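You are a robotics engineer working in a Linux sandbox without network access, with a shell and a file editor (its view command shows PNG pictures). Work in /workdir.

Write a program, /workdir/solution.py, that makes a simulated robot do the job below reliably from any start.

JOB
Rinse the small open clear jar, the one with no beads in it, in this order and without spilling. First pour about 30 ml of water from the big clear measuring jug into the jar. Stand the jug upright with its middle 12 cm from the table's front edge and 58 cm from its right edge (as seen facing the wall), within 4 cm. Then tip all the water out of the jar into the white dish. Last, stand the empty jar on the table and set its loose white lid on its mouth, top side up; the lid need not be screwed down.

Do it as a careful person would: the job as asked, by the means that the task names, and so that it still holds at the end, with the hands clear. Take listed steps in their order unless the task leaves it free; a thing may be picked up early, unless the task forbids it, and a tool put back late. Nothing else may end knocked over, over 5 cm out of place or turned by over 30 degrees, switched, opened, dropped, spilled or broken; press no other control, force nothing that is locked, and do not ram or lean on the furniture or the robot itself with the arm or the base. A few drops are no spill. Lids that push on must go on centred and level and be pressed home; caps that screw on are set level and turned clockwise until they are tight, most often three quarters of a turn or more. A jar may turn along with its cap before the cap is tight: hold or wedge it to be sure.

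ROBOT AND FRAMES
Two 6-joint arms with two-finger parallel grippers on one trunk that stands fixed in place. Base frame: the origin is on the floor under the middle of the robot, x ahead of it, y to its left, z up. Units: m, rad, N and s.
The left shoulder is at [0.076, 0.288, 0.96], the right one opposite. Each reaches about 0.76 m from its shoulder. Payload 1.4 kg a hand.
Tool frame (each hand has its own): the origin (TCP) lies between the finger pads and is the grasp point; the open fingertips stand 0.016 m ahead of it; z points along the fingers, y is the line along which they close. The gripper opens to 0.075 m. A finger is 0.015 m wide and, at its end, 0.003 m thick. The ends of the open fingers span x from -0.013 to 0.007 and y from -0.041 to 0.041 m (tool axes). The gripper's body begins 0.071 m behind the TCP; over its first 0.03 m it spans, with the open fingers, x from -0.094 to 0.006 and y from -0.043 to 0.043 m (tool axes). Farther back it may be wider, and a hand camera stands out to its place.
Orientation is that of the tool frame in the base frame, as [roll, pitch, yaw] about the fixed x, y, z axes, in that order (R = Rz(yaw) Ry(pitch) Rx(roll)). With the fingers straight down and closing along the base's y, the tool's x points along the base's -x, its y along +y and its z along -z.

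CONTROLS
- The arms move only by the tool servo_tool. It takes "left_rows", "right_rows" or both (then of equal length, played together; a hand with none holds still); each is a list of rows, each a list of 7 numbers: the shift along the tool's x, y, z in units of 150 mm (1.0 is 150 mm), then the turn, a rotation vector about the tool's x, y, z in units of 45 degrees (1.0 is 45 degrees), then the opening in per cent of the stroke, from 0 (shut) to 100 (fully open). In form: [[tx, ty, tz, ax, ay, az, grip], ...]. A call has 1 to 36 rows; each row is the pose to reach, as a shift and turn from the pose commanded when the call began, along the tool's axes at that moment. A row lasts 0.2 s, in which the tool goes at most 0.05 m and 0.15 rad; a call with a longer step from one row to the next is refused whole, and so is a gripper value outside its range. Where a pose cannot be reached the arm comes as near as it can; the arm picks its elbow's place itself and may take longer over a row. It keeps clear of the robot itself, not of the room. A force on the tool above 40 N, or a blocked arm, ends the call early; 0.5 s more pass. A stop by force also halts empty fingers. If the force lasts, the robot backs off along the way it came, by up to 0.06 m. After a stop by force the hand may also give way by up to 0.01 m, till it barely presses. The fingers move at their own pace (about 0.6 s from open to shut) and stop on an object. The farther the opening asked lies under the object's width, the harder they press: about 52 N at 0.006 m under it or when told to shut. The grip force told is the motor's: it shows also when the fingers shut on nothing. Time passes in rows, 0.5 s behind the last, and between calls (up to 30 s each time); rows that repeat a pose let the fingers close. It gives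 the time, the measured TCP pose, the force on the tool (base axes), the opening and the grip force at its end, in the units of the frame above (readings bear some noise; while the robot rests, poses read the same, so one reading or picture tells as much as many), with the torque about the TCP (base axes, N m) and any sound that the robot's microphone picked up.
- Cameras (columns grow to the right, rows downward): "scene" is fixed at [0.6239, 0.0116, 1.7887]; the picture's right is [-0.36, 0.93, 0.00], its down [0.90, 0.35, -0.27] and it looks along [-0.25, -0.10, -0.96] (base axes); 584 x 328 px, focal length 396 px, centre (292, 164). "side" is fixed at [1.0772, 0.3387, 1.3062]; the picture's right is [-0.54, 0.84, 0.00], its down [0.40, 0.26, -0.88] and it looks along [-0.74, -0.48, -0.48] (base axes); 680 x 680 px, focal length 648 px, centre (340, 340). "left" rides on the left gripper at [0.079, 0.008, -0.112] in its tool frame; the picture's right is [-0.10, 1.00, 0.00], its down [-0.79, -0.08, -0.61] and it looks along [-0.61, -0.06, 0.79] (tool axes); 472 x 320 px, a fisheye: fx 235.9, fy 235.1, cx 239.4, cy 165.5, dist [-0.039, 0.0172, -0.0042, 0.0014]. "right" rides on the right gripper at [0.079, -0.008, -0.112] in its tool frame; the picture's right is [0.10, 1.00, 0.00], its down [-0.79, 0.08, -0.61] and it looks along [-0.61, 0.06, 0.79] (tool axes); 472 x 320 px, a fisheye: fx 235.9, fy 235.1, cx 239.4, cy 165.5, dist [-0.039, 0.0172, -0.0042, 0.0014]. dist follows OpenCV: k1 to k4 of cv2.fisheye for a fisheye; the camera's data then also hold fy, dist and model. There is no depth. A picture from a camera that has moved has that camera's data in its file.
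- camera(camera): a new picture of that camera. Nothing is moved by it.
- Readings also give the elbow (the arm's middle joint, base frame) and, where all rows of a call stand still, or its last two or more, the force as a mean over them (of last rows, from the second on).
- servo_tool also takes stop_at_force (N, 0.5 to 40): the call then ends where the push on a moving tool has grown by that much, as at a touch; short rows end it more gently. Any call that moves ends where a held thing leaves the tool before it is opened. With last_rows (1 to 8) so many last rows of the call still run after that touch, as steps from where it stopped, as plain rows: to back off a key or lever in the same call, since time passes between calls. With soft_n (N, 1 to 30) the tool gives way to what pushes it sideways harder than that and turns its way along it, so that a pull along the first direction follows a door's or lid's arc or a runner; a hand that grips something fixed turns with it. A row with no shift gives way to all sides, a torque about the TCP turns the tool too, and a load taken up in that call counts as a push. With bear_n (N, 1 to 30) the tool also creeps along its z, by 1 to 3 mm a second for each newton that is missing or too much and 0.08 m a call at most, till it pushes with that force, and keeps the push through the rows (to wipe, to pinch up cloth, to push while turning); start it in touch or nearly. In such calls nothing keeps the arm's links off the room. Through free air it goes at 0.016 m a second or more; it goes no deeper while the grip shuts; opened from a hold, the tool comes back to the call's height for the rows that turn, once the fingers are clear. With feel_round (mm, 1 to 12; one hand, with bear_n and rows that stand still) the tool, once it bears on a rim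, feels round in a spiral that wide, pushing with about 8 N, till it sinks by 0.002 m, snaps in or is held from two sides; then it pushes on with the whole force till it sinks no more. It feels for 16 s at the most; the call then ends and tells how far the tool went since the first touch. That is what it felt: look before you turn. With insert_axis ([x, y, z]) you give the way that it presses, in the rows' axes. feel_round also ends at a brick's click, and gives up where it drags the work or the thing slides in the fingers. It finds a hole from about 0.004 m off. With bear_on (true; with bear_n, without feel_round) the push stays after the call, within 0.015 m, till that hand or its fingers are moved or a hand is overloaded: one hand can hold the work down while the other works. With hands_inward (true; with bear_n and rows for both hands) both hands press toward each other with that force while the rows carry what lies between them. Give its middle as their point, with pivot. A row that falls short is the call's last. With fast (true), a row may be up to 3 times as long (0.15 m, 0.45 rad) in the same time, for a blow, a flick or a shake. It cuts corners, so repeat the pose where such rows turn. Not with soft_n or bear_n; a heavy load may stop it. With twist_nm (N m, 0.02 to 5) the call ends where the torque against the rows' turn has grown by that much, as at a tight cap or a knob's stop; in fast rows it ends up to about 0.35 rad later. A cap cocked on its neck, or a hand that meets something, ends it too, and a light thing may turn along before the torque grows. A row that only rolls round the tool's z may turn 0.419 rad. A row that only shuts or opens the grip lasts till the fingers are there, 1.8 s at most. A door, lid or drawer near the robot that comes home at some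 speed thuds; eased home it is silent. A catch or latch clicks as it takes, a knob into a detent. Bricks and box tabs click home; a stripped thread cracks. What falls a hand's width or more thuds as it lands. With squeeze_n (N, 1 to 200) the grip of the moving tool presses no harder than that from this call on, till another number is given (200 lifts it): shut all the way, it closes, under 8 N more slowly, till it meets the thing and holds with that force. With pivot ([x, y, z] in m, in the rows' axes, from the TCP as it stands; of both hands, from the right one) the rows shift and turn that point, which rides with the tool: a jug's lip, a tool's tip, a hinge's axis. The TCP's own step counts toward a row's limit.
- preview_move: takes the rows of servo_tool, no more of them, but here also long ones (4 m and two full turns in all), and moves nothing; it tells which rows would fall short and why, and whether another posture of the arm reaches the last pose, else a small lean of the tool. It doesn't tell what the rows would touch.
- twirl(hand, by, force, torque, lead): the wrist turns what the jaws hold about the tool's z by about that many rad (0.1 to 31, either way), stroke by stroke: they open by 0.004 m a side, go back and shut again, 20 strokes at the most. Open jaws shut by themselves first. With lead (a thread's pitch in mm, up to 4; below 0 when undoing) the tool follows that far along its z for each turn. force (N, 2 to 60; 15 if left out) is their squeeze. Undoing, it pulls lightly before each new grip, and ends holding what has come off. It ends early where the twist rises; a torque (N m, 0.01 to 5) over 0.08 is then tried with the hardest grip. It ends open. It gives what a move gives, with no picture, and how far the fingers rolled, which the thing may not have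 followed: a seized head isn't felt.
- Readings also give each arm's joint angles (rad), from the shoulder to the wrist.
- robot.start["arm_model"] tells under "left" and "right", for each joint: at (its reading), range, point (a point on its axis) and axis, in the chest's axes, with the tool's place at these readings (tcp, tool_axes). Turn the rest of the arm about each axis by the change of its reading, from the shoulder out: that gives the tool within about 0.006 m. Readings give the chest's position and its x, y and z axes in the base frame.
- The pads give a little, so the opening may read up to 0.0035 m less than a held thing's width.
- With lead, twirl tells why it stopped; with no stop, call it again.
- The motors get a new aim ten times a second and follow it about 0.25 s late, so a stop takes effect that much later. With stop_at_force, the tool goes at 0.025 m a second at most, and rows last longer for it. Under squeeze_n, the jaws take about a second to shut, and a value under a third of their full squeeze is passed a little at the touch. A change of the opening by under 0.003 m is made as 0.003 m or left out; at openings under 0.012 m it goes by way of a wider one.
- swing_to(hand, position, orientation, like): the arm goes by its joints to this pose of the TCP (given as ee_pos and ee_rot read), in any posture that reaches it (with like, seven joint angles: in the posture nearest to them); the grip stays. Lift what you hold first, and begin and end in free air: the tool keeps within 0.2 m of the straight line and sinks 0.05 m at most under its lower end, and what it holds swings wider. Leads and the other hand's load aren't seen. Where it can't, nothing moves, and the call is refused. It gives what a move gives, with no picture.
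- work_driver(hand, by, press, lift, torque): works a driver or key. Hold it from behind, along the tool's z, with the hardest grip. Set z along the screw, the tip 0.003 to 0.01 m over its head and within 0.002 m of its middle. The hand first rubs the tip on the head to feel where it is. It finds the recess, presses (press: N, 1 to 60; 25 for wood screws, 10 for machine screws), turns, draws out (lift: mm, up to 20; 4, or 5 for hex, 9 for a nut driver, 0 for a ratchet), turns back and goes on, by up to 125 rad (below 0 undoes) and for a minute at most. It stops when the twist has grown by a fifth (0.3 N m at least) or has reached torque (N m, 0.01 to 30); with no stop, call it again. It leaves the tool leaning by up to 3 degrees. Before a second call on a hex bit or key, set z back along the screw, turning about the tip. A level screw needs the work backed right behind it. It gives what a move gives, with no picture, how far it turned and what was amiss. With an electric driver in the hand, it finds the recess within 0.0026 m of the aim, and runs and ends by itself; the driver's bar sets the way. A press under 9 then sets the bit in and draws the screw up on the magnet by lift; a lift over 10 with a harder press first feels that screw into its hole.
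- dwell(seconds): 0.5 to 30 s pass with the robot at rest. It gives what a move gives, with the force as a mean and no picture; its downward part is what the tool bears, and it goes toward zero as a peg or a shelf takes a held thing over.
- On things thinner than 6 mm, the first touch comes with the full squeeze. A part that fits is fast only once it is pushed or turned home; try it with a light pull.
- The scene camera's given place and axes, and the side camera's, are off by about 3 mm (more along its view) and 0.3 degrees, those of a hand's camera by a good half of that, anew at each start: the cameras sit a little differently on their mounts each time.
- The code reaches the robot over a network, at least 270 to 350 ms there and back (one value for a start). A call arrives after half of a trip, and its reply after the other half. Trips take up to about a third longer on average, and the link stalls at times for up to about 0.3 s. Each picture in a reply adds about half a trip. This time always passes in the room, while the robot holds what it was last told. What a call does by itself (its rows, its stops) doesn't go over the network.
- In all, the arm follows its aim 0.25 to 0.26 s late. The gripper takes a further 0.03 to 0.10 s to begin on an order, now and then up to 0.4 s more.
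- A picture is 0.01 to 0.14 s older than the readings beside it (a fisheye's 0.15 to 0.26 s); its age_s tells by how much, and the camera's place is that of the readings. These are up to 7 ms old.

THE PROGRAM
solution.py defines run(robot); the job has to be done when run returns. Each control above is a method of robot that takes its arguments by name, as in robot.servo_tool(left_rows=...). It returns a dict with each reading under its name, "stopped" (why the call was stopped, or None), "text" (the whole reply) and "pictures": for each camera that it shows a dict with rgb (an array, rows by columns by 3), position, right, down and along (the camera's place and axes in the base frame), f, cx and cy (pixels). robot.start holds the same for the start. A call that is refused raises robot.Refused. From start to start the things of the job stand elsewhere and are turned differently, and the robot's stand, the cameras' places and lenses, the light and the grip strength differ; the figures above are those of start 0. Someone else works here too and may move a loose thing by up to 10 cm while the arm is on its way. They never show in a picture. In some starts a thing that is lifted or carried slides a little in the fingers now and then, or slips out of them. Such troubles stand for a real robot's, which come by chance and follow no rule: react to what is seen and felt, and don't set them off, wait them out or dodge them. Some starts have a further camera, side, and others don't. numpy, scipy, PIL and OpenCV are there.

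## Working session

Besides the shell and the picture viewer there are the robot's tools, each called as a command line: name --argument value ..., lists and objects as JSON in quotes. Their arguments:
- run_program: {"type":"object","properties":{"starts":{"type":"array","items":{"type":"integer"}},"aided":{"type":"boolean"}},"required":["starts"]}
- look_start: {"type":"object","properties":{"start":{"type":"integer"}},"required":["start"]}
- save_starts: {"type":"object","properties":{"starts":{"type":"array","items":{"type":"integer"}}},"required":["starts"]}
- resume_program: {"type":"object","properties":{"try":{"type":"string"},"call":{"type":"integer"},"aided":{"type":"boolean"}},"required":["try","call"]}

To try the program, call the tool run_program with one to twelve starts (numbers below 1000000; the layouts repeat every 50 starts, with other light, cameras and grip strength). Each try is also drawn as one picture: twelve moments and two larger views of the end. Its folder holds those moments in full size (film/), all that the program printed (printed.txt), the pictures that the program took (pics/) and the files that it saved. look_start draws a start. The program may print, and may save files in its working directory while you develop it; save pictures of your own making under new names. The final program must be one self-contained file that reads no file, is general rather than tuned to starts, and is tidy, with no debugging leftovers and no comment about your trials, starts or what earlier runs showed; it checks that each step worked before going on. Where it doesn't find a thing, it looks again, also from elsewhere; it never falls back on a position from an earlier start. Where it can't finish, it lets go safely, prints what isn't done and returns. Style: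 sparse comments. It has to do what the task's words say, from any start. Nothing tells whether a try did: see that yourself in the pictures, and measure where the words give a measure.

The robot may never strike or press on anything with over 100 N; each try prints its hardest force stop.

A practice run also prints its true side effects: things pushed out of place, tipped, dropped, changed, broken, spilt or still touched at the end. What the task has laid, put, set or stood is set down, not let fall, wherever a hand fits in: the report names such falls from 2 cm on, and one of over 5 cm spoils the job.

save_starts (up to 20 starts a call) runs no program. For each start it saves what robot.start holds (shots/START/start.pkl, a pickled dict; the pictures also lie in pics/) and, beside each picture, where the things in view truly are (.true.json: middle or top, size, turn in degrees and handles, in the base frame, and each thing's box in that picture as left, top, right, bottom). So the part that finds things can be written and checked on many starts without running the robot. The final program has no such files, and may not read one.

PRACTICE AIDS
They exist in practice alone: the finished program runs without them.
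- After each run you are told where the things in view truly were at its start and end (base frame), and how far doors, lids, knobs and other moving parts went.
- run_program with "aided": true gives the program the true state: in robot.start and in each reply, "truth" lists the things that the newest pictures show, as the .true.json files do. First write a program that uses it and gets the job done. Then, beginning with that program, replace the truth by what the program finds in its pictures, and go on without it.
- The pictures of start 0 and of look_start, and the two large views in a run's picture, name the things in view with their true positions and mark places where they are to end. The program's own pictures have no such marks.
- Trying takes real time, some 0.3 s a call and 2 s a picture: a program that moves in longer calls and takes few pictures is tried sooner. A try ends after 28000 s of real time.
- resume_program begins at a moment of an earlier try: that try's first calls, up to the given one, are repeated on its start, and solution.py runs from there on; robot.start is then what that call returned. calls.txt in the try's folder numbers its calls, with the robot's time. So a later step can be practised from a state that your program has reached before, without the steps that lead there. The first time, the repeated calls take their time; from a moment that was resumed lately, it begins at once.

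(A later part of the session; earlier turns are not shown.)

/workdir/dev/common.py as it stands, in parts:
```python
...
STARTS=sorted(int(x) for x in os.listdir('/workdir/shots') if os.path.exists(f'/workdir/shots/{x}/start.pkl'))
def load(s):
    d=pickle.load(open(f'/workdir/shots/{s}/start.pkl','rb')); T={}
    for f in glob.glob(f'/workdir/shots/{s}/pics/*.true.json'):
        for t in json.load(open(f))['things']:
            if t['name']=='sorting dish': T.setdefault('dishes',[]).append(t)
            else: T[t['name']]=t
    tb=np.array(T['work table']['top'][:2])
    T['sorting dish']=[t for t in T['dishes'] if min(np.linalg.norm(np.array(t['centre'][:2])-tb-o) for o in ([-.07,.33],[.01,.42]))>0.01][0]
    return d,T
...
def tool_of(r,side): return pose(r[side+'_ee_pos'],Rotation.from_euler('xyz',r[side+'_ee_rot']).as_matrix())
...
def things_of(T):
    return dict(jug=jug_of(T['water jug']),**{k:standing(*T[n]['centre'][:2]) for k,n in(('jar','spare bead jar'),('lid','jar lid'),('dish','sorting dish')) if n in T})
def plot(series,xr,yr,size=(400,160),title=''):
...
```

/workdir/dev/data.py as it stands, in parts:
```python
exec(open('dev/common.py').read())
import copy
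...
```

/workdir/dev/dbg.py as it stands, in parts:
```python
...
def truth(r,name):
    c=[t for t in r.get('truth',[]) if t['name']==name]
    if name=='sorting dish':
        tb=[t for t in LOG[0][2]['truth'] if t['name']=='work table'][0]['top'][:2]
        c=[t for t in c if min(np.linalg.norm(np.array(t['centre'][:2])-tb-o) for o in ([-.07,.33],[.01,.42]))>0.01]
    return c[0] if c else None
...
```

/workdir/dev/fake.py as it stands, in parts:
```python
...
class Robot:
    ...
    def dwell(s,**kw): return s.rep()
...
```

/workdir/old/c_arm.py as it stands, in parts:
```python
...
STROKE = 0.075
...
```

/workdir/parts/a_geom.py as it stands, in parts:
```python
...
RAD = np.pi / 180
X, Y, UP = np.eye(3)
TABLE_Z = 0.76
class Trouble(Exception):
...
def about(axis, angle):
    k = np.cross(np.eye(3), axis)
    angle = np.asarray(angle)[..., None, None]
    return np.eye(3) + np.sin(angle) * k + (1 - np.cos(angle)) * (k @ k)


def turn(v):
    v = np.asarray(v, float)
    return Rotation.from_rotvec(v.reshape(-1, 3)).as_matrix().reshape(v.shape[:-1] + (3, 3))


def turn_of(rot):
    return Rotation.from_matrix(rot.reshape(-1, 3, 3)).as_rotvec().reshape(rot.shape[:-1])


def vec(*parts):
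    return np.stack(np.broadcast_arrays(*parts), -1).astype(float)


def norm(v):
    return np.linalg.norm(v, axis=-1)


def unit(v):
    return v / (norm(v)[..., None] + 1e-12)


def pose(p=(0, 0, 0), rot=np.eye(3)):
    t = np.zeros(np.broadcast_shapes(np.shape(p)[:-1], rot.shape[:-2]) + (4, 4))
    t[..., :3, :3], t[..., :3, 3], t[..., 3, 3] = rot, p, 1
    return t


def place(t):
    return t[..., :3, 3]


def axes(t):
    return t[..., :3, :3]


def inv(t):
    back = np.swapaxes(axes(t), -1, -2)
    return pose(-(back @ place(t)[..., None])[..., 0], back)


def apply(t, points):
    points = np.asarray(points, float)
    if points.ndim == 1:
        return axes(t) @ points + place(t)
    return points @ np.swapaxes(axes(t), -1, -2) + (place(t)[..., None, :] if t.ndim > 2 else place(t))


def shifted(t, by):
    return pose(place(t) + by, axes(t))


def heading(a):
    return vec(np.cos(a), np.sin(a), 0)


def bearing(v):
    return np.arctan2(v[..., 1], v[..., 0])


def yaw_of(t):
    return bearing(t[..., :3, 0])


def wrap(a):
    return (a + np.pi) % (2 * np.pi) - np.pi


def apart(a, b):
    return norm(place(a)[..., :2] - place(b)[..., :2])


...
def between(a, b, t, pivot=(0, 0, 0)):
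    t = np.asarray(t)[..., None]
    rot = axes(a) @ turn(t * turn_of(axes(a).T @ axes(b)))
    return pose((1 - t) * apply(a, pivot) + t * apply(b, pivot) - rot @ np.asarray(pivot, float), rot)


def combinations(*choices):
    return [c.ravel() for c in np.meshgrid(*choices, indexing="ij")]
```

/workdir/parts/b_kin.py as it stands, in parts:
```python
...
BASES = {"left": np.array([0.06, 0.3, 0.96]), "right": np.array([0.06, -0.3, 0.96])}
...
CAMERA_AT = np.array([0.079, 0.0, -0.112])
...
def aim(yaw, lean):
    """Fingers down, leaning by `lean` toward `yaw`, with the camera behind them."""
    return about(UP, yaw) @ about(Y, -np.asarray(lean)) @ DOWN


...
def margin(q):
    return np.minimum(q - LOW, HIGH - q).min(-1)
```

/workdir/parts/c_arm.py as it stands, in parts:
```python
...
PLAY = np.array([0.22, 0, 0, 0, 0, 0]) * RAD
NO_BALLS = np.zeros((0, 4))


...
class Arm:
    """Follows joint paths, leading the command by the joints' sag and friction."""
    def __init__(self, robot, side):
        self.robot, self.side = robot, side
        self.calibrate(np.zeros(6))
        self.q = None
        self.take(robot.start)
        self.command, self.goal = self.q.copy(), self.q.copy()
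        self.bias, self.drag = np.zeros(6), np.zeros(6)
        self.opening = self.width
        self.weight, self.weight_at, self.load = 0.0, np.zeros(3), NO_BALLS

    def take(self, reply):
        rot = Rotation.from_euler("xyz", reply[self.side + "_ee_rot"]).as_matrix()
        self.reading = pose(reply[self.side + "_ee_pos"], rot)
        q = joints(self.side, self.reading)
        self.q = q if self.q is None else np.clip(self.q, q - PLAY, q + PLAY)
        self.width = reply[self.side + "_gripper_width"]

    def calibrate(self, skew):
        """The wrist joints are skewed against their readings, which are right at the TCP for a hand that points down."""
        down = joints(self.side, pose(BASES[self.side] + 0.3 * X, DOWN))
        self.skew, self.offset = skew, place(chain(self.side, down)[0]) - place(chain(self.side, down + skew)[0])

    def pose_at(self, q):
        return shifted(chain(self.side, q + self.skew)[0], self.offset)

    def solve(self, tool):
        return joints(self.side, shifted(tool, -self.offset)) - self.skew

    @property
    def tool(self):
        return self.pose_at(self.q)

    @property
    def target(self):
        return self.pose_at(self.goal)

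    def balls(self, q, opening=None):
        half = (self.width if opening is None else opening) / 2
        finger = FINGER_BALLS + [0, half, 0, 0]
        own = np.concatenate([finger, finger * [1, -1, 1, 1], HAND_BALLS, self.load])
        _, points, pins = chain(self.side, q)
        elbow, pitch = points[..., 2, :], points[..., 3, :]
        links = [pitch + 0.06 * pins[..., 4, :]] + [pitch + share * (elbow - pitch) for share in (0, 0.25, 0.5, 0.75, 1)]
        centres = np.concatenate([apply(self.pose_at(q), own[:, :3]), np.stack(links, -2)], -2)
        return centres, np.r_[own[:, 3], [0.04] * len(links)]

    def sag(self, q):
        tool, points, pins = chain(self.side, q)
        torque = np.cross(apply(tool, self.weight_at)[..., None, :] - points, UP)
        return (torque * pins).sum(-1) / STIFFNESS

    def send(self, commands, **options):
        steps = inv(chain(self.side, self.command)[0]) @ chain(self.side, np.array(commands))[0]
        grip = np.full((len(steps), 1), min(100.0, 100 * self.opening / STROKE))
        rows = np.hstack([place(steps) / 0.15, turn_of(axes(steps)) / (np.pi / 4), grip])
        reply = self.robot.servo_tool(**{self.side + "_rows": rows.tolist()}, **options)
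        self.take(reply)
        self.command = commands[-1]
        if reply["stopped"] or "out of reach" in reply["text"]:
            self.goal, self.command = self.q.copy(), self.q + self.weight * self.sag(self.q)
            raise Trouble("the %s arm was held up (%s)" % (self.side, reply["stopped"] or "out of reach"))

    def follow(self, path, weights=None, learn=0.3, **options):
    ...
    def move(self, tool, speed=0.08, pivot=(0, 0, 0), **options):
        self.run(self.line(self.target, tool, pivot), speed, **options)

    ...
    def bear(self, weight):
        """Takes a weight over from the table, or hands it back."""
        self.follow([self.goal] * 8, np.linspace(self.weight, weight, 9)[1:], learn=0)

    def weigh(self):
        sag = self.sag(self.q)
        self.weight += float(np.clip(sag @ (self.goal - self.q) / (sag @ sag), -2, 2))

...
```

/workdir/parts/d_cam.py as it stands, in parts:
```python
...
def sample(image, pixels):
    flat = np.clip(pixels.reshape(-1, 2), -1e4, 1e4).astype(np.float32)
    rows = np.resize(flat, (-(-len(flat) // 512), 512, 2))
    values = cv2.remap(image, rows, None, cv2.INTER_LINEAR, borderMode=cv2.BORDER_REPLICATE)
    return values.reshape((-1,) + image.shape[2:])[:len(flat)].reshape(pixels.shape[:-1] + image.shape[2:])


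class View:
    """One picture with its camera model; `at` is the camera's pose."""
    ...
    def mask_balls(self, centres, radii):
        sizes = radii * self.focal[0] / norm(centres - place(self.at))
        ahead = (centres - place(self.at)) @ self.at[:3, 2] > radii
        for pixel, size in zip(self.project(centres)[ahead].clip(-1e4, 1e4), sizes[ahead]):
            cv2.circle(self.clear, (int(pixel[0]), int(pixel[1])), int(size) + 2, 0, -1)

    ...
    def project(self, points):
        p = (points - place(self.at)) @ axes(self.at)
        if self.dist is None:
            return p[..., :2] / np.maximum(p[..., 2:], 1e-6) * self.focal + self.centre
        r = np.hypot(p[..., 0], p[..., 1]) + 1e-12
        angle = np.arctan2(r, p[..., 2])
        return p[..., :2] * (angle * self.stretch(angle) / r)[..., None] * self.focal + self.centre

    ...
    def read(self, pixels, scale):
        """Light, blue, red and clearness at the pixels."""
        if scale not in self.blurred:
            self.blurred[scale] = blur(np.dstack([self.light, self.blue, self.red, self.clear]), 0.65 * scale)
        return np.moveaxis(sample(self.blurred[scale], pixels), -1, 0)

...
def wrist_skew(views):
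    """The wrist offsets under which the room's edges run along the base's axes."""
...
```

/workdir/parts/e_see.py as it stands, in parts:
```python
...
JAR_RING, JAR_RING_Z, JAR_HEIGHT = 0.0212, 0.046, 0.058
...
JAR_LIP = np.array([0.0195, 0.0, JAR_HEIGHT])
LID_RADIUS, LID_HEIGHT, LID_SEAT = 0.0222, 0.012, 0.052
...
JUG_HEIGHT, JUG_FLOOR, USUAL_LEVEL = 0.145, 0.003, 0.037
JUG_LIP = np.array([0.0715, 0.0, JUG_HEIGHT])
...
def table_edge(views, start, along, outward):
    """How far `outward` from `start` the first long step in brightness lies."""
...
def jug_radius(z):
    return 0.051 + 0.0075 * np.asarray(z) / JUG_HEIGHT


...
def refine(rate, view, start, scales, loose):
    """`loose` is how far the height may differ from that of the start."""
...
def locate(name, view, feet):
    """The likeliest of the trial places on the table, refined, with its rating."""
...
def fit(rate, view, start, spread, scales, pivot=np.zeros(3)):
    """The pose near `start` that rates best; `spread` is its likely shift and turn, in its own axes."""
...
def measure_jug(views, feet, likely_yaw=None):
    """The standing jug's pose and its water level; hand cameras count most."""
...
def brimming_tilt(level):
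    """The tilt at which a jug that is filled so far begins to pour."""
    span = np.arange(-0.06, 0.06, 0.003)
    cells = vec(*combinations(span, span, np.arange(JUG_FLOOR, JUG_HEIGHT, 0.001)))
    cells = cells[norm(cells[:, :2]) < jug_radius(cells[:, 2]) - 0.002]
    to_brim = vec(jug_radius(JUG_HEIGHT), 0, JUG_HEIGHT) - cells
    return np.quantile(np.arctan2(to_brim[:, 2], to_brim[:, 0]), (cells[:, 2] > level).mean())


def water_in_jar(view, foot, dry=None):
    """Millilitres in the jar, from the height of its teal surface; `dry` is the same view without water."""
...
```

```bash
cd /workdir; sed -i 's/to_brim = vec(jug_radius(JUG_HEIGHT), 0, JUG_HEIGHT) - cells/to_brim = JUG_LIP - 0.006 * X - cells/' parts/e_see.py
cat > parts/f_plan.py <<'E'


# ---------------------------------------------------------------- planning

# Upright cylinders (thing, shift along its x, radius, height) that stand for the things.
POSTS = {"jug": ("jug", 0.0, 0.059, 0.146), "spout": ("jug", 0.055, 0.018, 0.146), "handle": ("jug", -0.083, 0.019, 0.141),
         "jar": ("jar", 0.0, 0.024, 0.058), "lid": ("lid", 0.0, 0.023, 0.012), "dish": ("dish", 0.0, 0.041, 0.024)}
WHOLE_JUG = ("jug", "spout", "handle")
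CELL, WORK_DEPTH, WORK_WIDTH = 0.004, 0.42, 1.0
CLUTTER_HEIGHT, CRUISE_Z = 0.025, TABLE_Z + 0.14
MOUNT_FRONT, MOUNT_TOP = 0.18, 0.885


def eased(t):
    t = np.clip(t, 0, 1)
    return t * t * (3 - 2 * t)


class Table:
    """The table's edges, its clutter, and the poses of the job's things that stand on it."""

    def __init__(self):
        self.things, self.front, self.right = {}, 0.0, 0.0
        self.to_clutter = np.ones((2, 2), np.float32)

    def spots(self, step):
        return vec(*combinations(self.front + np.arange(0.015, WORK_DEPTH, step), np.arange(0, WORK_WIDTH, step) - WORK_WIDTH / 2), TABLE_Z)

    def posts(self, skip=()):
        return np.array([[*apply(self.things[thing], X * along)[:2], radius, TABLE_Z + height]
                         for name, (thing, along, radius, height) in POSTS.items()
                         if name not in skip and thing in self.things] + [[9, 9, 0, 0]])

    def map_clutter(self, view):
        cells = vec(*np.meshgrid(self.front + np.arange(150) * CELL, self.right + np.arange(360) * CELL), TABLE_Z)
        *colour, clear = view.read(view.project(cells), 0.8)
        levels = np.uint8((np.dstack([50 * colour[0], 128 + 150 * colour[1], 128 + 150 * colour[2]]) - [30, 0, 0]).clip(0, 255))
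        odd = (cv2.absdiff(levels, cv2.medianBlur(levels, 41)).max(-1) > 11) & (cells[..., 0] > self.front + 0.03)
        eye = place(view.at)
        for x, y, radius, top in self.posts()[:-1]:
            for z in np.linspace(TABLE_Z, top, 4):
                grow = (eye[2] - TABLE_Z) / (eye[2] - z)
                odd[norm(cells - eye - (vec(x, y, z) - eye) * grow) < radius * grow + 0.015] = False
        self.to_clutter = CELL * cv2.distanceTransform(np.uint8(~odd & (clear > 0.5)), cv2.DIST_L2, 5)

    def bare(self, points):
        return sample(self.to_clutter, (points[..., :2] - [self.front, self.right]) / CELL)

    def room(self, points, skip=()):
        """Free radius on the table round these points."""
        posts = self.posts(skip)
        things = (norm(points[..., None, :2] - posts[:, :2]) - posts[:, 2]).min(-1)
        return np.min([things, self.bare(points), points[..., 0] - self.front], 0)


class Planner:
    """Rates poses and paths: an ease of 1 is roomy, one under 0 hits something or is out of reach."""

    def __init__(self, arms, table):
        self.arms, self.table = arms, table

    def gap(self, arm, centres, radii, skip):
        posts = self.table.posts(skip)
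        aside = norm(centres[..., None, :2] - posts[:, :2]) - posts[:, 2]
        above = centres[..., 2:] - posts[:, 3]
        things = (np.hypot(aside.clip(0), above.clip(0)) + np.maximum(aside, above).clip(None, 0)).min(-1)
        height = centres[..., 2] - TABLE_Z
        clutter = np.maximum(height - CLUTTER_HEIGHT, self.table.bare(centres)) + 0.022
        mount = np.maximum(centres[..., 0] - MOUNT_FRONT, centres[..., 2] - MOUNT_TOP)
        other = next(a for a in self.arms if a is not arm)
        others, sizes = other.balls(other.q)
        near = np.sqrt(((centres ** 2).sum(-1)[..., None] - 2 * centres @ others.T + (others ** 2).sum(-1)).clip(0))
        return (np.min([things, height + 0.014, clutter, mount, (near - sizes).min(-1) - 0.005], 0) - radii).min(-1)

    def ease(self, arm, tools, skip=(), opening=None, load=None):
        q = arm.solve(tools)
        ease = (margin(q) / 0.25).clip(None, 1)
        near = ease > -0.5
        if near.any():
            ease[near] = np.minimum(ease[near], self.gap(arm, *arm.balls(q[near], opening, load), skip) / 0.02)
        return ease

    def viewpoint(self, arm, target, distance, sight, azimuth, elevation):
        """A free pose from which the hand's camera sees the target along `sight`, looking about that way."""
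        yaw, lean, farther = combinations(np.arange(-180, 180, 8) * RAD, np.arange(-16, 57, 8) * RAD, (0, 0.03, 0.07))
        rot = aim(yaw, lean)
        rays = rot @ unit(np.array(sight))
        tools = pose(target - (distance + farther[:, None]) * rays - rot @ CAMERA_AT, rot)
        wanted = heading(azimuth) * np.cos(elevation) - UP * np.sin(elevation)
        return tools[np.argmax(2 * self.ease(arm, tools, opening=0).clip(None, 0.7) - norm(rays - wanted) - 4 * farther)]

    def route(self, arm, goal, skip):
        """Loads are carried low and are not swung; an empty hand travels high."""
        start, t = arm.target, np.linspace(0, 1, 32)
        share = eased((t - 0.12) / 0.76)
        straight = between(start, goal, share, arm.load[:, :3].mean(0) if arm.holds else (0, 0, 0))
        outward = heading(bearing(place(straight) - BASES[arm.side])) * np.sin(np.pi * share)[:, None]
        ways = [shifted(straight, outward * bulge) for bulge in (0, 0.06, -0.06)]
        if not arm.holds:
            ways.insert(0, arm.pose_at(arm.goal + share[:, None] * (arm.solve(goal) - arm.goal)))
        cruise = 0 if arm.holds or apart(start, goal) < 0.05 else CRUISE_Z
        first, last = (h[:, None] for h in combinations(*[np.array([0, 0.03, 0.07, 0.13]) + max(0, cruise - end[2, 3]) for end in (start, goal)]))
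        lift = first * eased(t / 0.25) * (1 - share) + last * eased((1 - t) / 0.25) * share
        paths = np.concatenate([shifted(way, lift[..., None] * UP) for way in ways])
        ease = self.ease(arm, paths, skip, max(arm.width, arm.opening))
        length = norm(np.diff(place(paths), axis=1)).sum(1)
        best = np.argmin(((1 - ease) ** 2).mean(1) + 0.5 * (1 - ease.min(1)) + 0.4 * length)
        return arm.solve(paths[best]), ease[best].min() - min(0, ease[best, 0])

    def go(self, arm, goal, skip=()):
        path, ease = self.route(arm, goal, skip)
        if ease < -1e-6:
            raise Trouble("no free way for the %s arm" % arm.side)
        arm.run(path, 0.09 if arm.holds else 0.18)
E
python3 - <<'E'
s=open('/workdir/parts/c_arm.py').read()
s=s.replace('''NO_BALLS = np.zeros((0, 4))
''','''
# Balls that cover each thing, in its own frame.
AROUND = np.arange(8) * np.pi / 4
LOADS = {None: np.zeros((0, 4)),
         "jug": np.concatenate([vec(0.04 * np.cos(AROUND), 0.04 * np.sin(AROUND), 0.011, 0.012),
                                vec(0.049 * np.cos(AROUND), 0.049 * np.sin(AROUND), 0.136, 0.01),
                                [[0, 0, 0.06, 0.054], [0, 0, 0.095, 0.056], [0.064, 0, 0.139, 0.008]]]),
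         "jar": np.concatenate([vec(0.015 * np.cos(AROUND), 0.015 * np.sin(AROUND), 0.007, 0.008), [[0, 0, 0.035, 0.024]]]),
         "lid": vec(0.016 * np.cos(AROUND), 0.016 * np.sin(AROUND), 0.006, 0.007)}


def load_balls(name, held):
    return np.hstack([apply(held, LOADS[name][:, :3]), LOADS[name][:, 3:]])
''')
s=s.replace('''        self.weight, self.weight_at, self.load = 0.0, np.zeros(3), NO_BALLS
''','''        self.holds, self.held, self.held_width, self.weight = None, np.eye(4), 0.0, 0.0
''')
s=s.replace('''    def balls(self, q, opening=None):''','''    @property
    def load(self):
        return load_balls(self.holds, self.held)

    def balls(self, q, opening=None, load=None):''').replace("HAND_BALLS, self.load])","HAND_BALLS, self.load if load is None else load])")
s=s.replace("apply(tool, self.weight_at)[..., None, :]","apply(tool @ self.held, 0.045 * UP)[..., None, :]")
s=s.replace('''        if reply["stopped"] or "out of reach" in reply["text"]:
            self.goal, self.command = self.q.copy(), self.q + self.weight * self.sag(self.q)
            raise Trouble("the %s arm was held up (%s)" % (self.side, reply["stopped"] or "out of reach"))
''','''        fault = reply["stopped"] or ("out of reach" if "out of reach" in reply["text"] else None)
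        if self.holds and self.width < 0.6 * self.held_width:
            fault, self.holds, self.weight = "it lost the " + self.holds, None, 0.0
        if fault:
            self.goal, self.command = self.q.copy(), self.q + self.weight * self.sag(self.q)
            raise Trouble("the %s arm stopped: %s" % (self.side, fault))
''')
open('/workdir/parts/c_arm.py','w').write(s)
E
cat > parts/g_grip.py <<'E'


# ------------------------------------------------------- grips and motions

class Grip:
    """Ways to hold a thing: `poses` of the tool in its frame, each reached from `up` above and `back` behind."""

    def __init__(self, thing, poses, up, back, opening, squeeze, widths, touches):
        self.thing, self.poses, self.up, self.back = thing, poses, up, back
        self.opening, self.squeeze, self.widths, self.touches = opening, squeeze, widths, touches

    def before(self, tools):
        return shifted(tools, UP * self.up - self.back * heading(bearing(tools[..., :3, 2])))

    def ease(self, planner, arm, tools, skip=()):
        return planner.ease(arm, np.stack([tools, self.before(tools)]), self.touches + skip, self.opening, LOADS[None]).min(0)


def rim_poses():
    side, way, lean = combinations(np.array([-138, -90, 90, 138]) * RAD, (1, -1), np.array([15, 30, 45]) * RAD)
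    return pose(rot=about(UP, side)) @ pose(vec(0.0555, way * 0.007, 0.119), about(Y, 3 * RAD) @ aim(way * 90 * RAD, lean))


def round_poses(height, leans, reach):
    rot = aim(*combinations(np.arange(-180, 180, 10) * RAD, np.array(leans) * RAD))
    return pose(UP * height - rot @ np.array(reach), rot)


BY_HANDLE = Grip("jug", pose([-0.077, 0, 0.098], aim(0, np.array([72 * RAD]))), 0.014, 0.043, 0.06, 200, (0.014, 0.026), ("handle",))
BY_RIM = Grip("jug", rim_poses(), 0.06, 0.0, 0.045, 200, (0.002, 0.014), WHOLE_JUG)
JAR_TO_TIP = Grip("jar", round_poses(0.03, [50], [0, 0, 0]), 0.06, 0.03, STROKE, 20, (0.039, 0.048), ("jar",))
JAR_TO_MOVE = Grip("jar", round_poses(0.03, [20, 35, 50], [0, 0, 0]), 0.06, 0.03, STROKE, 20, (0.039, 0.048), ("jar",))
BY_SKIRT = Grip("lid", round_poses(0.003, [20], [0.003, 0, 0.016]), 0.065, 0.0, 0.07, 15, (0.04, 0.048), ("lid",))

JUG_WEIGHT, CARRY_HEIGHT = 6.2, 0.018
EARLY = 25 * RAD


def pouring(jar, tilt, onset):
    """Poses of the jug, pouring along the right arm; before the onset its lip stays higher and farther back."""
    way = bearing(jar - BASES["right"])
    early = np.asarray(onset - 5 * RAD - tilt).clip(0)
    clear = JUG_HEIGHT * np.cos(tilt) - (JUG_LIP[0] - jug_radius(0)) * np.sin(tilt) + 0.012
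    lip = jar + heading(way) * (0.005 - 0.1 * early)[..., None] + UP * np.maximum(0.069 + 0.14 * early, clear)[..., None]
    rot = about(UP, way) @ about(Y, tilt)
    return pose(lip - rot @ JUG_LIP, rot)


def tipping(dish, azimuth, spin, drift, rise, tilt):
    """Poses of the jar with its lip over the dish."""
    way = azimuth + drift * (tilt - 90 * RAD)
    rot = about(UP, way) @ about(Y, tilt)
    height = 0.038 + np.maximum(0.04 / np.tan(np.minimum(tilt, 90 * RAD)), rise * eased((tilt - 70 * RAD) / (50 * RAD)))
    return pose(dish + height[..., None] * UP + 0.003 * heading(way) - rot @ JAR_LIP, rot @ about(UP, spin))
E
cat > parts/h_job.py <<'E'


# --------------------------------------------------------------------- job

WANTED_ML = 30.0
JUG_FROM_FRONT, JUG_FROM_RIGHT = 0.12, 0.58
FOUND = {"jar": 0.25, "lid": 0.42, "dish": 0.24, "jug": 0.45}
TRIES = 6


def mirrored(arm, x, y, z, yaw, lean):
    side = 1 if arm.side == "left" else -1
    return pose([x, side * y, z], aim(side * yaw * RAD, lean * RAD))


class Job:
    def __init__(self, robot):
        self.robot, self.table = robot, Table()
        self.arms = self.left, self.right = Arm(robot, "left"), Arm(robot, "right")
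        self.planner = Planner(self.arms, self.table)
        self.things, self.grips = self.table.things, {}
        self.overview, self.jug_measured, self.level = None, False, USUAL_LEVEL
        self.misses = dict.fromkeys(FOUND, 0)
        self.poured = 0.0

    # Looking

    def see(self, arm=None):
        camera = arm.side if arm else "scene"
        view = View(self.robot.camera(camera=camera)["pictures"][camera], arm)
        for other in self.arms:
            if other is not arm:
                centres, radii = other.balls(other.q, load=LOADS[None])
                view.mask_balls(centres, radii)
        return view

    def park(self, arm):
        if arm.target[2, 3] < CRUISE_Z:
            arm.rise(CRUISE_Z - arm.target[2, 3])
        arm.opening = 0.0
        self.planner.go(arm, mirrored(arm, 0.2, 0.5, 1.0, 52, 11))

    def prepare(self):
        for arm in self.arms:
            arm.opening, views = 0.0, []
            if arm.target[2, 3] < 0.95:
                arm.move(pose([*place(arm.target)[:2], 0.96], aim(0, 20 * RAD)))
            for stop in ((0.45, 0.28, 0.99, 45, 25), (0.33, 0.3, 0.99, -20, 10), (0.2, 0.5, 1.0, 52, 11)):
                self.planner.go(arm, mirrored(arm, *stop))
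                views.append(self.see(arm))
            arm.calibrate(wrist_skew(views))
        for view in views:
            view.at = self.right.pose_at(view.q) @ view.mount
        views.append(self.see())
        front = table_edge(views, vec(0.6, -0.5, TABLE_Z), Y, -X)
        right = front and table_edge(views, vec(0.62 - front, -0.45, TABLE_Z), 0.4 * X, -Y)
        if right is None:
            raise Trouble("the table's edges were not found")
        self.table.front, self.table.right = 0.6 - front, -0.45 - right
        self.survey(views[-1])

    def survey(self, view):
        """Finds the things from above; what has not moved keeps its finer place."""
        self.overview = view
        for name in FOUND:
            foot, score = locate(name, view, self.table.spots(0.003))
            if score < FOUND[name] or self.misses[name] > 1:
                self.things.pop(name, None)
            elif name not in self.things or apart(self.things[name], pose(foot)) > 0.02:
                self.note(name, view, foot)
        self.table.map_clutter(view)

    def note(self, name, view, foot):
        self.things[name] = pose(foot)
        if name == "jug":
            self.things[name], self.jug_measured = measure_jug([view], [foot])[0], False

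    def find(self, name):
        """A thing's pose; where the fixed camera has missed it, the hands look over the table."""
        for y in (0.25, 0.0, -0.25):
            if name not in self.things:
                arm, middle = self.right if y < 0 else self.left, vec(self.table.front + 0.17, y, TABLE_Z)
                self.planner.go(arm, self.planner.viewpoint(arm, middle, 0.38, (-0.7, 0, 0.7), 0, 65 * RAD))
                view, feet = self.see(arm), self.table.spots(0.003)
                foot, score = locate(name, view, feet[np.abs(feet[:, 1] - y) < 0.22])
                if score > FOUND[name] + 0.08:
                    self.note(name, view, foot)
                self.park(arm)
        if name not in self.things:
            raise Trouble("the %s was not found" % name)
        return self.things[name]

    def confirm(self, name, view):
        """Updates a thing's place from a close view; true if it stands where it was thought to."""
        thought = place(self.things[name])
        for reach, more in ((0.024, 0.0), (0.12, 0.1)):
            foot, score = locate(name, view, spots(thought, reach, 0.003))
            if score > FOUND[name] + more:
                self.things[name], self.misses[name] = pose(foot, axes(self.things[name])), 0
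                return norm((foot - thought)[:2]) < 0.022
        self.misses[name] += 1
        raise Trouble("the %s is not where it was" % name)

    def look_at_jug(self, likely_yaw=None):
        arm, views, feet = self.right, [], []
        arm.opening = 0.0
        for side in (1, -1):
            middle = place(self.things["jug"]) + 0.08 * UP
            azimuth = bearing(middle - BASES["right"]) + side * 50 * RAD
            self.planner.go(arm, self.planner.viewpoint(arm, middle, 0.27, (-0.38, 0.42 * side, 0.82), azimuth, 52 * RAD))
            views.append(self.see(arm))
            if not self.confirm("jug", views[-1]):
                raise Trouble("the jug has been moved")
            feet.append(place(self.things["jug"]))
        if likely_yaw is None:
            foot, score = locate("jug", self.overview, spots(feet[0], 0.024, 0.003))
            if score > FOUND["jug"]:
                views, feet = views + [self.overview], feet + [foot]
        self.things["jug"], self.level = measure_jug(views, feet, likely_yaw)
        self.jug_measured = True

    def check_unmoved(self, name, view):
        foot, score = locate(name, view, spots(place(self.things[name]), 0.12, 0.003))
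        if score > FOUND[name] and apart(pose(foot), self.things[name]) > 0.025:
            raise Trouble("the %s has been moved" % name)

    # Picking up and setting down

    def easiest(self, arm, grip, thing):
        tools = thing @ grip.poses
        twist = np.abs(wrap(bearing(tools[:, :3, 2]) - bearing(place(thing) - BASES[arm.side])))
        ease = grip.ease(self.planner, arm, tools)
        best = np.argmax(ease.clip(None, 0.8) - 0.15 * twist)
        return grip.poses[best], ease[best]

    def reach_for(self, arm, grip, grasp=None):
        """Brings the open hand round the thing, having seen just before that it is there."""
        name, arm.opening = grip.thing, grip.opening
        for _ in range(3):
            chosen = self.easiest(arm, grip, self.things[name])[0] if grasp is None else grasp
            self.planner.go(arm, grip.before(self.things[name] @ chosen), grip.touches if name == "jug" else ())
            if name == "jug":
                self.check_unmoved(name, self.see())
            if name == "jug" or self.confirm(name, self.see(arm)):
                return arm.move(self.things[name] @ chosen, 0.05)
        raise Trouble("the %s does not stay in place" % name)

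    def lift(self, arm, grip):
        name = grip.thing
        self.grips[arm] = grip
        arm.grip(0.0, squeeze_n=grip.squeeze)
        if not grip.widths[0] < arm.width < grip.widths[1]:
            self.let_go(arm)
            self.jug_measured &= name != "jug"
            raise Trouble("the fingers missed the %s" % name)
        held = inv(arm.tool) @ self.things.pop(name)
        if grip is not BY_RIM:
            held[1, 3] = 0.0
        arm.holds, arm.held, arm.held_width = name, held, arm.width
        if name == "jug":
            arm.bear(JUG_WEIGHT)
        arm.rise(CARRY_HEIGHT, 0.04, learn=0)
        if name == "jug":
            arm.weigh()

    def let_go(self, arm):
        grip, arm.holds = self.grips.pop(arm), None
        arm.grip(grip.opening)
        arm.move(grip.before(arm.target), 0.06)

    def set_down(self, arm, where):
        name, end = arm.holds, where @ inv(arm.held)
        self.planner.go(arm, shifted(end, UP * CARRY_HEIGHT))
        arm.move(shifted(end, UP * (0 if arm.weight else -0.003)), 0.03, learn=0)
        if arm.weight:
            arm.bear(0.0)
        self.things[name] = where
        self.let_go(arm)

    def best_stand(self, arm, feet, worth, turn_cost=0.1):
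        """Of these places, in any turn, the one where the held thing is best set down."""
        index, yaw = combinations(np.arange(len(feet)), np.arange(-180, 180, 10) * RAD)
        stands = pose(feet[index], about(UP, yaw))
        tools = stands @ inv(arm.held)
        grip = self.grips[arm]
        ease = np.minimum(self.planner.ease(arm, tools), self.planner.ease(arm, grip.before(tools), (), grip.opening, LOADS[None]))
        turned = np.abs(wrap(bearing(tools[:, :3, 1]) - bearing(arm.target[:3, 1])))
        return stands[np.argmax(2 * ease.clip(None, 0.6) + worth[index] - turn_cost * turned)]

    def put_aside(self, arm):
        feet, now = self.table.spots(0.02), place(arm.target @ arm.held)
        spare = self.table.room(feet) - POSTS[arm.holds][2]
        worth = (spare / 0.02).clip(None, 1) * 2 - 4 * norm((feet - now)[:, :2])
        top = np.argsort(-worth)[:60]
        self.set_down(arm, self.best_stand(arm, feet[top], worth[top]))

    def recover(self):
        for arm in self.arms:
            if arm.holds:
                self.put_aside(arm)
            elif arm in self.grips:
                self.let_go(arm)
            self.park(arm)
        self.survey(self.see())

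    # Filling the jar

    @property
    def jug_goal(self):
        return vec(self.table.front + JUG_FROM_FRONT, self.table.right + JUG_FROM_RIGHT, TABLE_Z)

    def handle_ease(self, jugs):
        return BY_HANDLE.ease(self.planner, self.right, jugs @ BY_HANDLE.poses[0], WHOLE_JUG)

    def turn_jug(self):
        """Takes the jug by its rim and stands it so that its handle is easier to take."""
        arm, jug = self.right, self.things["jug"]
        feet = spots(place(jug), 0.12, 0.03)
        feet = feet[(self.table.room(feet, WHOLE_JUG) > 0.066) & (norm(feet - self.jug_goal) > 0.06)]
        feet = np.concatenate([feet, place(jug)[None]])
        index, by = combinations(np.arange(len(feet)), np.arange(-165, 166, 15) * RAD)
        share = np.linspace(0, 1, 5)[:, None]
        ways = pose(place(jug) + share[..., None] * (feet[index] - place(jug)), about(UP, yaw_of(jug) + share * by))
        askew = np.abs(wrap(yaw_of(ways[-1]) - bearing(feet[index] - BASES["right"])))
        worth = self.handle_ease(ways[-1]).clip(0, 0.7) * 2 - 0.5 * askew - 3 * norm(feet[index] - place(jug)) - 0.1 * np.abs(by)
        options = []
        for grasp in BY_RIM.poses[BY_RIM.ease(self.planner, arm, jug @ BY_RIM.poses) > 0.1]:
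            carry = self.planner.ease(arm, shifted(ways @ grasp, UP * CARRY_HEIGHT), WHOLE_JUG, 0.01, load_balls("jug", inv(grasp)))
            ease = np.minimum(carry.min(0), BY_RIM.ease(self.planner, arm, ways[[0, -1]] @ grasp).min(0))
            score = worth + ease.clip(None, 0.6) + 30 * (ease - 0.15).clip(None, 0)
            options.append((score.max(), grasp, ways[-1, np.argmax(score)]))
        if not options:
            raise Trouble("the jug is out of reach")
        _, grasp, stand = max(options, key=lambda option: option[0])
        self.reach_for(arm, BY_RIM, grasp)
        self.lift(arm, BY_RIM)
        self.jug_measured = False
        self.set_down(arm, stand)
        self.look_at_jug(yaw_of(stand))

    def pour_ease(self, feet):
        """How well the jar could be filled at these places, and then be taken from beside the jug."""
        onset, held = brimming_tilt(self.level), self.right.held if self.right.holds else inv(BY_HANDLE.poses[0])
        tilts = onset + np.array([-EARLY, -5 * RAD, 7 * RAD])[:, None]
        jugs = pouring(feet, tilts, onset)
        pour = self.planner.ease(self.right, jugs @ inv(held), WHOLE_JUG + ("jar",), 0.02, load_balls("jug", held)).min(0)
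        take = JAR_TO_TIP.ease(self.planner, self.left, pose(feet)[:, None] @ JAR_TO_TIP.poses[::2], WHOLE_JUG).max(1)
        return np.min([pour, take, (norm((feet - self.jug_goal)[:, :2]) - 0.1) / 0.03], 0)

    def move_jar(self):
        arm = max(self.arms, key=lambda a: min(0.3, self.easiest(a, JAR_TO_MOVE, self.things["jar"])[1]))
        for other in self.arms:
            if other is not arm:
                self.park(other)
        feet = self.table.spots(0.02)
        feet = feet[(self.table.room(feet, ("jar",)) > 0.045) & (norm(feet - place(self.things["jar"])) < 0.35)]
        worth = (3 * self.pour_ease(feet).clip(None, 0.8) + 12 * self.table.room(feet, ("jar",)).clip(0, 0.07)
                 - 2 * norm(feet - place(self.things["jar"])))
        self.reach_for(arm, JAR_TO_MOVE)
        self.lift(arm, JAR_TO_MOVE)
        top = np.argsort(-worth)[:30]
        self.set_down(arm, self.best_stand(arm, feet[top], worth[top]))
        self.things["jar"] = pose(place(self.things["jar"]))
        if arm is self.right:
            self.park(arm)

    def watch_jar(self):
        self.left.opening = 0.0
        for _ in range(3):
            foot = place(self.things["jar"])
            azimuth = bearing(foot - BASES["right"]) - 80 * RAD
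            self.planner.go(self.left, self.planner.viewpoint(self.left, foot + UP * JAR_RING_Z, 0.2, (-0.42, -0.34, 0.84), azimuth, 24 * RAD))
            view = self.see(self.left)
            if self.confirm("jar", view):
                return view
        raise Trouble("the jar does not stay in place")

    def watch_jug(self, jar, trust):
        """Corrects the jug's pose in the right hand by what the left hand sees of it."""
        arm, view = self.right, self.see(self.left)
        if locate("jar", view, spots(jar, 0.006, 0.002))[1] < 0.7 * FOUND["jar"]:
            raise Trouble("the jar has been moved")
        thought, grip = arm.tool @ arm.held, place(inv(arm.held))
        spread = np.array([0.005, 0.004, 0.005, 0.015, 0.04, 0.03])
        swings = (0,) if trust < 1 else np.array([0, -8, 8, -16, 16]) * RAD
        starts = [thought @ pose(grip, about(Y, swing)) @ pose(-grip) for swing in swings]
        fits = [fit(rate_jug_edges, view, start, spread, (3.0, 2.0, 1.0), grip) for start in starts]
        seen, score = fits[np.argmax([score for _, score in fits] - 0.3 * np.abs(swings))]
        if score < 0.4:
            raise Trouble("the jug was not seen over the jar")
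        arm.held = inv(arm.tool) @ between(thought, seen, trust)
        return view

    def pour(self):
        arm, onset = self.right, brimming_tilt(self.level)
        jar = place(self.things["jar"])

        def tool(tilt):
            return pouring(jar, tilt, onset) @ inv(arm.held)

        self.planner.go(arm, tool(onset - EARLY))
        dry = self.watch_jug(jar, 1.0)
        for tilt in onset - np.array([12, 5, 5]) * RAD:
            arm.move(tool(tilt), 0.04, apply(arm.held, JUG_LIP), learn=0)
            dry = self.watch_jug(jar, 0.6)
        dry = None if self.poured else dry
        for _ in range(3):
            rise = 0.0
            for _ in range(60):
                if self.poured + 1.3 * rise >= WANTED_ML or tilt > onset + 12 * RAD:
                    break
                tilt += 0.05 * RAD * max(0, (9 if self.poured < 12 else 6) - rise)
                arm.follow([arm.solve(tool(tilt))], learn=0)
                self.poured, before = water_in_jar(self.see(self.left), jar, dry), self.poured
                rise = max(0, self.poured - before)
            arm.follow(arm.solve(tool(tilt - np.array([3, 5]) * RAD)), learn=0)
            self.robot.dwell(seconds=1.5)
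            self.poured = water_in_jar(self.see(self.left), jar, dry)
            if self.poured > WANTED_ML - 4:
                break
            tilt -= 1.0 * RAD
            arm.move(tool(tilt), 0.02, apply(arm.held, JUG_LIP), learn=0)
        arm.run(arm.solve(tool(np.linspace(tilt - 6 * RAD, onset - EARLY, 12))), 0.06)
        if self.poured < WANTED_ML - 6:
            raise Trouble("too little water ran into the jar")

    def fill(self):
        for name in FOUND:
            self.find(name)
        if not self.jug_measured:
            self.look_at_jug()
        for _ in range(3):
            if self.handle_ease(self.things["jug"][None])[0] < 0.25:
                self.turn_jug()
        for _ in range(3):
            foot = place(self.things["jar"])
            if self.pour_ease(foot[None])[0] < 0.3:
                self.move_jar()
                foot = place(self.things["jar"])
            self.watch_jar()
            if norm(place(self.things["jar"]) - foot) < 0.025:
                break
        self.reach_for(self.right, BY_HANDLE)
        self.lift(self.right, BY_HANDLE)
        self.pour()
        print("About %.0f ml are in the jar." % self.poured)

    def stand_jug(self):
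        arm = self.right
        self.park(self.left)
        if not arm.holds:
            self.find("jug")
            self.look_at_jug()
            if apart(self.things["jug"], pose(self.jug_goal)) < 0.02:
                return self.park(arm)
            grip = BY_HANDLE if self.handle_ease(self.things["jug"][None])[0] > 0.25 else BY_RIM
            self.reach_for(arm, grip)
            self.lift(arm, grip)
        feet = spots(self.jug_goal, 0.016, 0.008)
        stand = self.best_stand(arm, feet, -20 * norm(feet - self.jug_goal))
        self.jug_measured = False
        self.set_down(arm, stand @ pose(0.006 * X))
        self.park(arm)
        view = self.see()
        self.confirm("jug", view)
        if apart(self.things["jug"], pose(self.jug_goal)) > 0.028:
            raise Trouble("the jug does not stand at its place")

    # Emptying and closing the jar

    def see_past_load(self, arm):
        view = self.see(arm)
        view.mask_balls(apply(arm.tool, arm.load[:, :3]), arm.load[:, 3])
        return view

    def plan_tipping(self):
        """The jar's poses as a function of its tilt, and a pose beside them from which the dish can be seen."""
        arm, dish = self.left, place(self.things["dish"])
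        choices = combinations(np.arange(-180, 180, 10) * RAD, np.arange(-45, 46, 15) * RAD, (-0.2, 0, 0.2), (0.008, 0.022))
        tilts = np.array([30, 50, 70, 90, 105, 118])[:, None] * RAD
        held = arm.held @ pose(rot=about(UP, bearing(inv(arm.held)[:3, 2])))
        tools = tipping(dish, *choices, tilts) @ inv(held)
        ease = self.planner.ease(arm, tools, ("dish",)).min(0)
        turned = np.abs(wrap(bearing(tools[0, :, :3, 1]) - bearing(arm.target[:3, 1])))
        best = np.argmax(ease.clip(None, 0.8) - 0.25 * np.abs(choices[1]) - 0.3 * np.abs(choices[2]) - 5 * choices[3] - 0.05 * turned)
        if ease[best] < 0:
            raise Trouble("the jar cannot be tipped over the dish")
        return lambda tilt: tipping(place(self.things["dish"]), *[c[best] for c in choices], np.asarray(tilt) * RAD) @ inv(held)

    def stand_jar(self):
        """Stands the jar where its lid is easily brought to it."""
        arm, feet, lid = self.left, self.table.spots(0.02), place(self.find("lid"))
        room = self.table.room(feet)
        feet, room = feet[room > 0.04], room[room > 0.04]
        capping = BY_SKIRT.ease(self.planner, arm, pose(feet + UP * LID_SEAT)[:, None] @ BY_SKIRT.poses[::3]).max(1)
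        worth = 2 * capping.clip(None, 0.8) + 20 * room.clip(0, 0.065) - 3 * norm(feet - lid)
        top = np.argsort(-worth)[:30]
        self.set_down(arm, self.best_stand(arm, feet[top], worth[top]))
        self.things["jar"] = pose(place(self.things["jar"]))

    def empty(self):
        arm = self.left
        for name in ("dish", "lid", "jar"):
            self.find(name)
        self.reach_for(arm, JAR_TO_TIP)
        self.lift(arm, JAR_TO_TIP)
        for _ in range(3):
            tool = self.plan_tipping()
            beside = tool(30) @ pose(vec(0, np.array([-0.06, 0.06]), 0))
            self.planner.go(arm, beside[np.argmax(self.planner.ease(arm, beside).clip(None, 0.6) - apart(beside, arm.target))])
            if self.confirm("dish", self.see_past_load(arm)):
                break
        else:
            raise Trouble("the dish does not stay in place")
        arm.move(tool(33), 0.06)
        # Tipped slowly, the water would cling to the jar's wall and run off beside the dish.
        arm.follow(arm.solve(tool(np.r_[35, 39, np.arange(45, 108, 7.6), 112, 116, 118])), learn=0)
        self.robot.dwell(seconds=3)
        arm.run(arm.solve(tool(np.linspace(118, 30, 20))), 0.14)
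        self.stand_jar()
        view = self.see(arm)
        self.confirm("jar", view)
        if water_in_jar(view, place(self.things["jar"])) > 11:
            raise Trouble("there is still water in the jar")

    def lid_seen(self, view, thought, shift, tilt):
        lid, score = fit(rate_lid_edges, view, thought, np.array([shift] * 3 + [tilt, tilt, 0]), (3.0, 2.0, 1.0))
        if score < 0.3:
            raise Trouble("the lid is not where it was")
        return lid

    def cap(self):
        arm = self.left
        self.find("jar")
        self.find("lid")
        self.reach_for(arm, BY_SKIRT)
        self.things["lid"] = self.lid_seen(self.see(arm), self.things["lid"], 0.004, 0.005)
        floor = self.things["lid"][2, 3]
        for _ in range(4):
            self.lift(arm, BY_SKIRT)
            self.set_lid(floor)
            seat = shifted(self.things["jar"], UP * LID_SEAT)
            lid = self.things["lid"] = self.lid_seen(self.see(arm), seat, 0.005, 0.1)
            if apart(lid, seat) < 0.005 and lid[2, 3] - seat[2, 3] < 0.003 and lid[2, 2] > np.cos(5 * RAD):
                return self.park(arm)
            arm.move(shifted(arm.target, place(lid) - place(seat) - UP * BY_SKIRT.up), 0.04)
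        raise Trouble("the lid does not sit on the jar")

    def set_lid(self, floor):
        arm = self.left
        for _ in range(3):
            above = self.best_stand(arm, place(self.things["jar"])[None] + UP * (JAR_HEIGHT + 0.035), np.zeros(1), 0.3)
            self.planner.go(arm, above @ inv(arm.held))
            arm.held = inv(arm.tool) @ self.lid_seen(self.see(arm), arm.tool @ arm.held, 0.004, 0.04)
            view = self.see_past_load(arm)
            if self.confirm("jar", view):
                break
        else:
            raise Trouble("the jar does not stay in place")
        foot, _ = refine(rate_jar, view, np.r_[place(self.things["jar"])[:2], floor], (1.5, 1.0), 0.001)
        self.things["jar"] = pose(foot)
        mouth = pose(foot + UP * JAR_HEIGHT, axes(above)) @ inv(arm.held)
        arm.move(shifted(mouth, UP * 0.012), 0.04, learn=0.6)
        arm.move(shifted(mouth, UP * 0.004), 0.02, learn=0.6)
        arm.move(shifted(mouth, UP * (LID_SEAT - JAR_HEIGHT - 0.002)), 0.015, learn=0)
        self.let_go(arm)


def run(robot):
    job = Job(robot)
    steps = [(job.prepare, "finding the table"), (job.fill, "pouring 30 ml into the jar"), (job.stand_jug, "standing the jug"),
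             (job.empty, "emptying the jar into the dish"), (job.cap, "setting the lid on the jar")]
    failures = 0
    while steps:
        try:
            if failures:
                job.recover()
            if failures >= TRIES:
                break
            steps[0][0]()
            steps, failures = steps[1:], 0
        except (Trouble, robot.Refused) as trouble:
            print("While %s: %s." % (steps[0][1], trouble))
            failures += 1
            if failures > TRIES + 1:
                break
    print("Not done: %s." % "; ".join(what for _, what in steps) if steps else "Done.")
E
```

```text
(no output)
```

```bash
cd /workdir; cat > dev/dry.py <<'E'
# planning dry run: perfect robot, perception replaced by truth.  usage: dry.py [v] [move] starts...
exec(open('dev/common.py').read())
import io,contextlib,time,traceback
args=sys.argv[1:]; VERB='v' in args; MOVE='move' in args; S=[int(a) for a in args if a.isdigit()] or STARTS
class Refused(Exception): pass
class Robot:
    Refused=Refused
    def __init__(s,d,T):
        s.start=d; s.T={k:tool_of(d,k) for k in('left','right')}; s.w={'left':0.075,'right':0.075}; s.th=things_of(T); s.tb=T['work table']['top']; s.att={}; s.ml=0; s.t=0; s.pics=0; s.ev=[]; s.minm=9
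    def rep(s):
        r={'text':'','stopped':None}
        for k in s.T: r[k+'_ee_pos']=place(s.T[k]); r[k+'_ee_rot']=Rotation.from_matrix(axes(s.T[k])).as_euler('xyz'); r[k+'_gripper_width']=s.w[k]
        return r
    def servo_tool(s,**kw):
        for k in s.T:
            rows=kw.get(k+'_rows')
            if not rows: continue
            a=np.array(rows); assert len(a)<=36; P=pose(a[:,:3]*0.15,turn(a[:,3:6]*np.pi/4)); D=inv(np.concatenate([np.eye(4)[None],P[:-1]]))@P; s.t+=0.2*len(a)+0.85
            assert norm(place(D)).max()<0.05 and norm(turn_of(axes(D))).max()<0.15,(norm(place(D)).max(),norm(turn_of(axes(D))).max())
            s.T[k]=s.T[k]@P[-1]; w=a[-1,6]*0.00075
            if k in s.att:
                n,H=s.att[k]; s.th[n]=s.T[k]@H
                if w>0.03: del s.att[k]; s.w[k]=w; s.th[n]=pose(place(s.th[n])*[1,1,0]+UP*(TABLE_Z+(LID_SEAT if n=='lid' and apart(s.th[n],s.th['jar'])<0.01 else 0)),about(UP,yaw_of(s.th[n])))
                elif n=='jug' and s.th[n][2,2]<np.cos(60*RAD): s.ml+=4
                elif n=='jar' and s.th[n][2,2]<0: s.ml=0
            else:
                s.w[k]=w
                if 'squeeze_n' in kw:
                    n=min(s.th,key=lambda n:norm(place(s.T[k])-apply(s.th[n],UP*dict(jug=.11,jar=.03,lid=.01,dish=9)[n]))-(0.05 if n=='jug' else 0))
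                    s.att[k]=(n,inv(s.T[k])@s.th[n]); rim=n=='jug' and apply(inv(s.th[n]),place(s.T[k]))[2]>0.11
                    s.w[k]=dict(jug=0.007 if rim else 0.02,jar=0.043,lid=0.044)[n]; s.ev.append('rim' if rim else n+k[0]*(n=='jar'))
        return s.rep()
    def dwell(s,**kw): return s.rep()
class V:
    q=np.zeros(6); mount=np.eye(4)
    def mask_balls(s,*a): pass
def see(s,arm=None): RB.pics+=1; return V()
Job.see=see
def locate(name,view,feet): p=place(RB.th[name]); return p,(0.7 if norm((feet-p)[:,:2]).min()<0.01 else 0)
def measure_jug(*a): return RB.th['jug'],0.037
def wrist_skew(v): return np.zeros(6)
def table_edge(v,start,along,out): return 0.6-(RB.tb[0]-0.4) if out[0] else -0.45-(RB.tb[1]-0.75)
def fit(rate,view,start,*a): return RB.th['jug' if rate is rate_jug_edges else 'lid'],1
def refine(*a): return place(RB.th['jar']),1
def water_in_jar(*a): return RB.ml
def mc(s,view):
    c=vec(*np.meshgrid(np.arange(150)*CELL,-0.75+np.arange(360)*CELL))
    s.to_clutter=np.float32(np.min([norm(c-[x,y])-r for x,y,r in((.3,-.08,.035),(.28,-.13,.035),(.33,-.53,.05),(.37,-.42,.035),(.4,-.335,.035),(.33,.33,.04))]+[0.33-c[...,0]],0).clip(0))
Table.map_clutter=mc
_go=Planner.go
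def go(s,arm,goal,skip=()):
    path,e=s.route(arm,goal,skip); RB.minm=min(RB.minm,e); fn=sys._getframe(1).f_code.co_name
    if VERB or e<0.12: RB.ev.append('(%s %.2f)'%(fn,e))
    if e<-1e-6: raise Trouble('no way in '+fn)
    arm.run(path,0.09 if arm.holds else 0.18)
Planner.go=go
_run=Arm.run
def arun(s,path,speed,**o):
    m=margin(path).min()
    if m<0.01: RB.ev.append('(margin %.2f %s)'%(m,sys._getframe(2).f_code.co_name))
    _run(s,path,speed,**o)
Arm.run=arun
for st in S:
    d,T=load(st)
    if not all(k in T for k in('water jug','spare bead jar','jar lid')): continue
    RB=Robot(d,T); t0=time.time(); out=io.StringIO()
    if MOVE:
        rnd=np.random.default_rng(st)
        for n in('jar','lid','dish'):
            for _ in range(50):
                p=shifted(RB.th[n],heading(rnd.uniform(0,7))*rnd.uniform(0.05,0.1))
                if RB.tb[0]-0.365<p[0,3]<RB.tb[0]-0.06 and all(apart(p,RB.th[m])>(0.1 if m=='jug' else 0.07) for m in RB.th if m!=n): RB.th[n]=p; break
    try:
        with contextlib.redirect_stdout(out): run(RB)
    except Exception: print(traceback.format_exc()[-900:]); break
    txt=[l for l in out.getvalue().split('\n') if l and not l.startswith(('About','Done'))]
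    if txt or any(e[0]=='(' for e in RB.ev) or len(S)<15: print(st,'t%.0f p%d cpu%.0f'%(RB.t,RB.pics,time.time()-t0),' '.join(RB.ev)[:200],txt[:2])
    else: print(st,''.join(dict(rim='R',jug='J',jarl='l',jarr='r',lid='c')[e] for e in RB.ev),end='; ')
E
time python3 dev/dry.py 0 1 2 3 4 6
```

```text
0 t265 p43 cpu3 (prepare 0.02) (margin 0.01 prepare) (prepare 0.07) rim jarl jug jarl lid []
1 t223 p40 cpu1 (prepare 0.03) (margin 0.01 prepare) jarl jug jarl lid []
2 t236 p41 cpu3 (prepare 0.03) (margin 0.01 prepare) (prepare 0.07) rim jug jarl lid []
3 t239 p39 cpu3 rim jug jarl lid []
4 t259 p41 cpu3 (prepare 0.00) (margin -0.01 prepare) rim jarl jug jarl lid []
6 t258 p43 cpu2 (prepare 0.03) (margin 0.01 prepare) rim jarl jug jarl lid []
real	0m15.200s
user	0m14.936s
sys	0m0.424s
```

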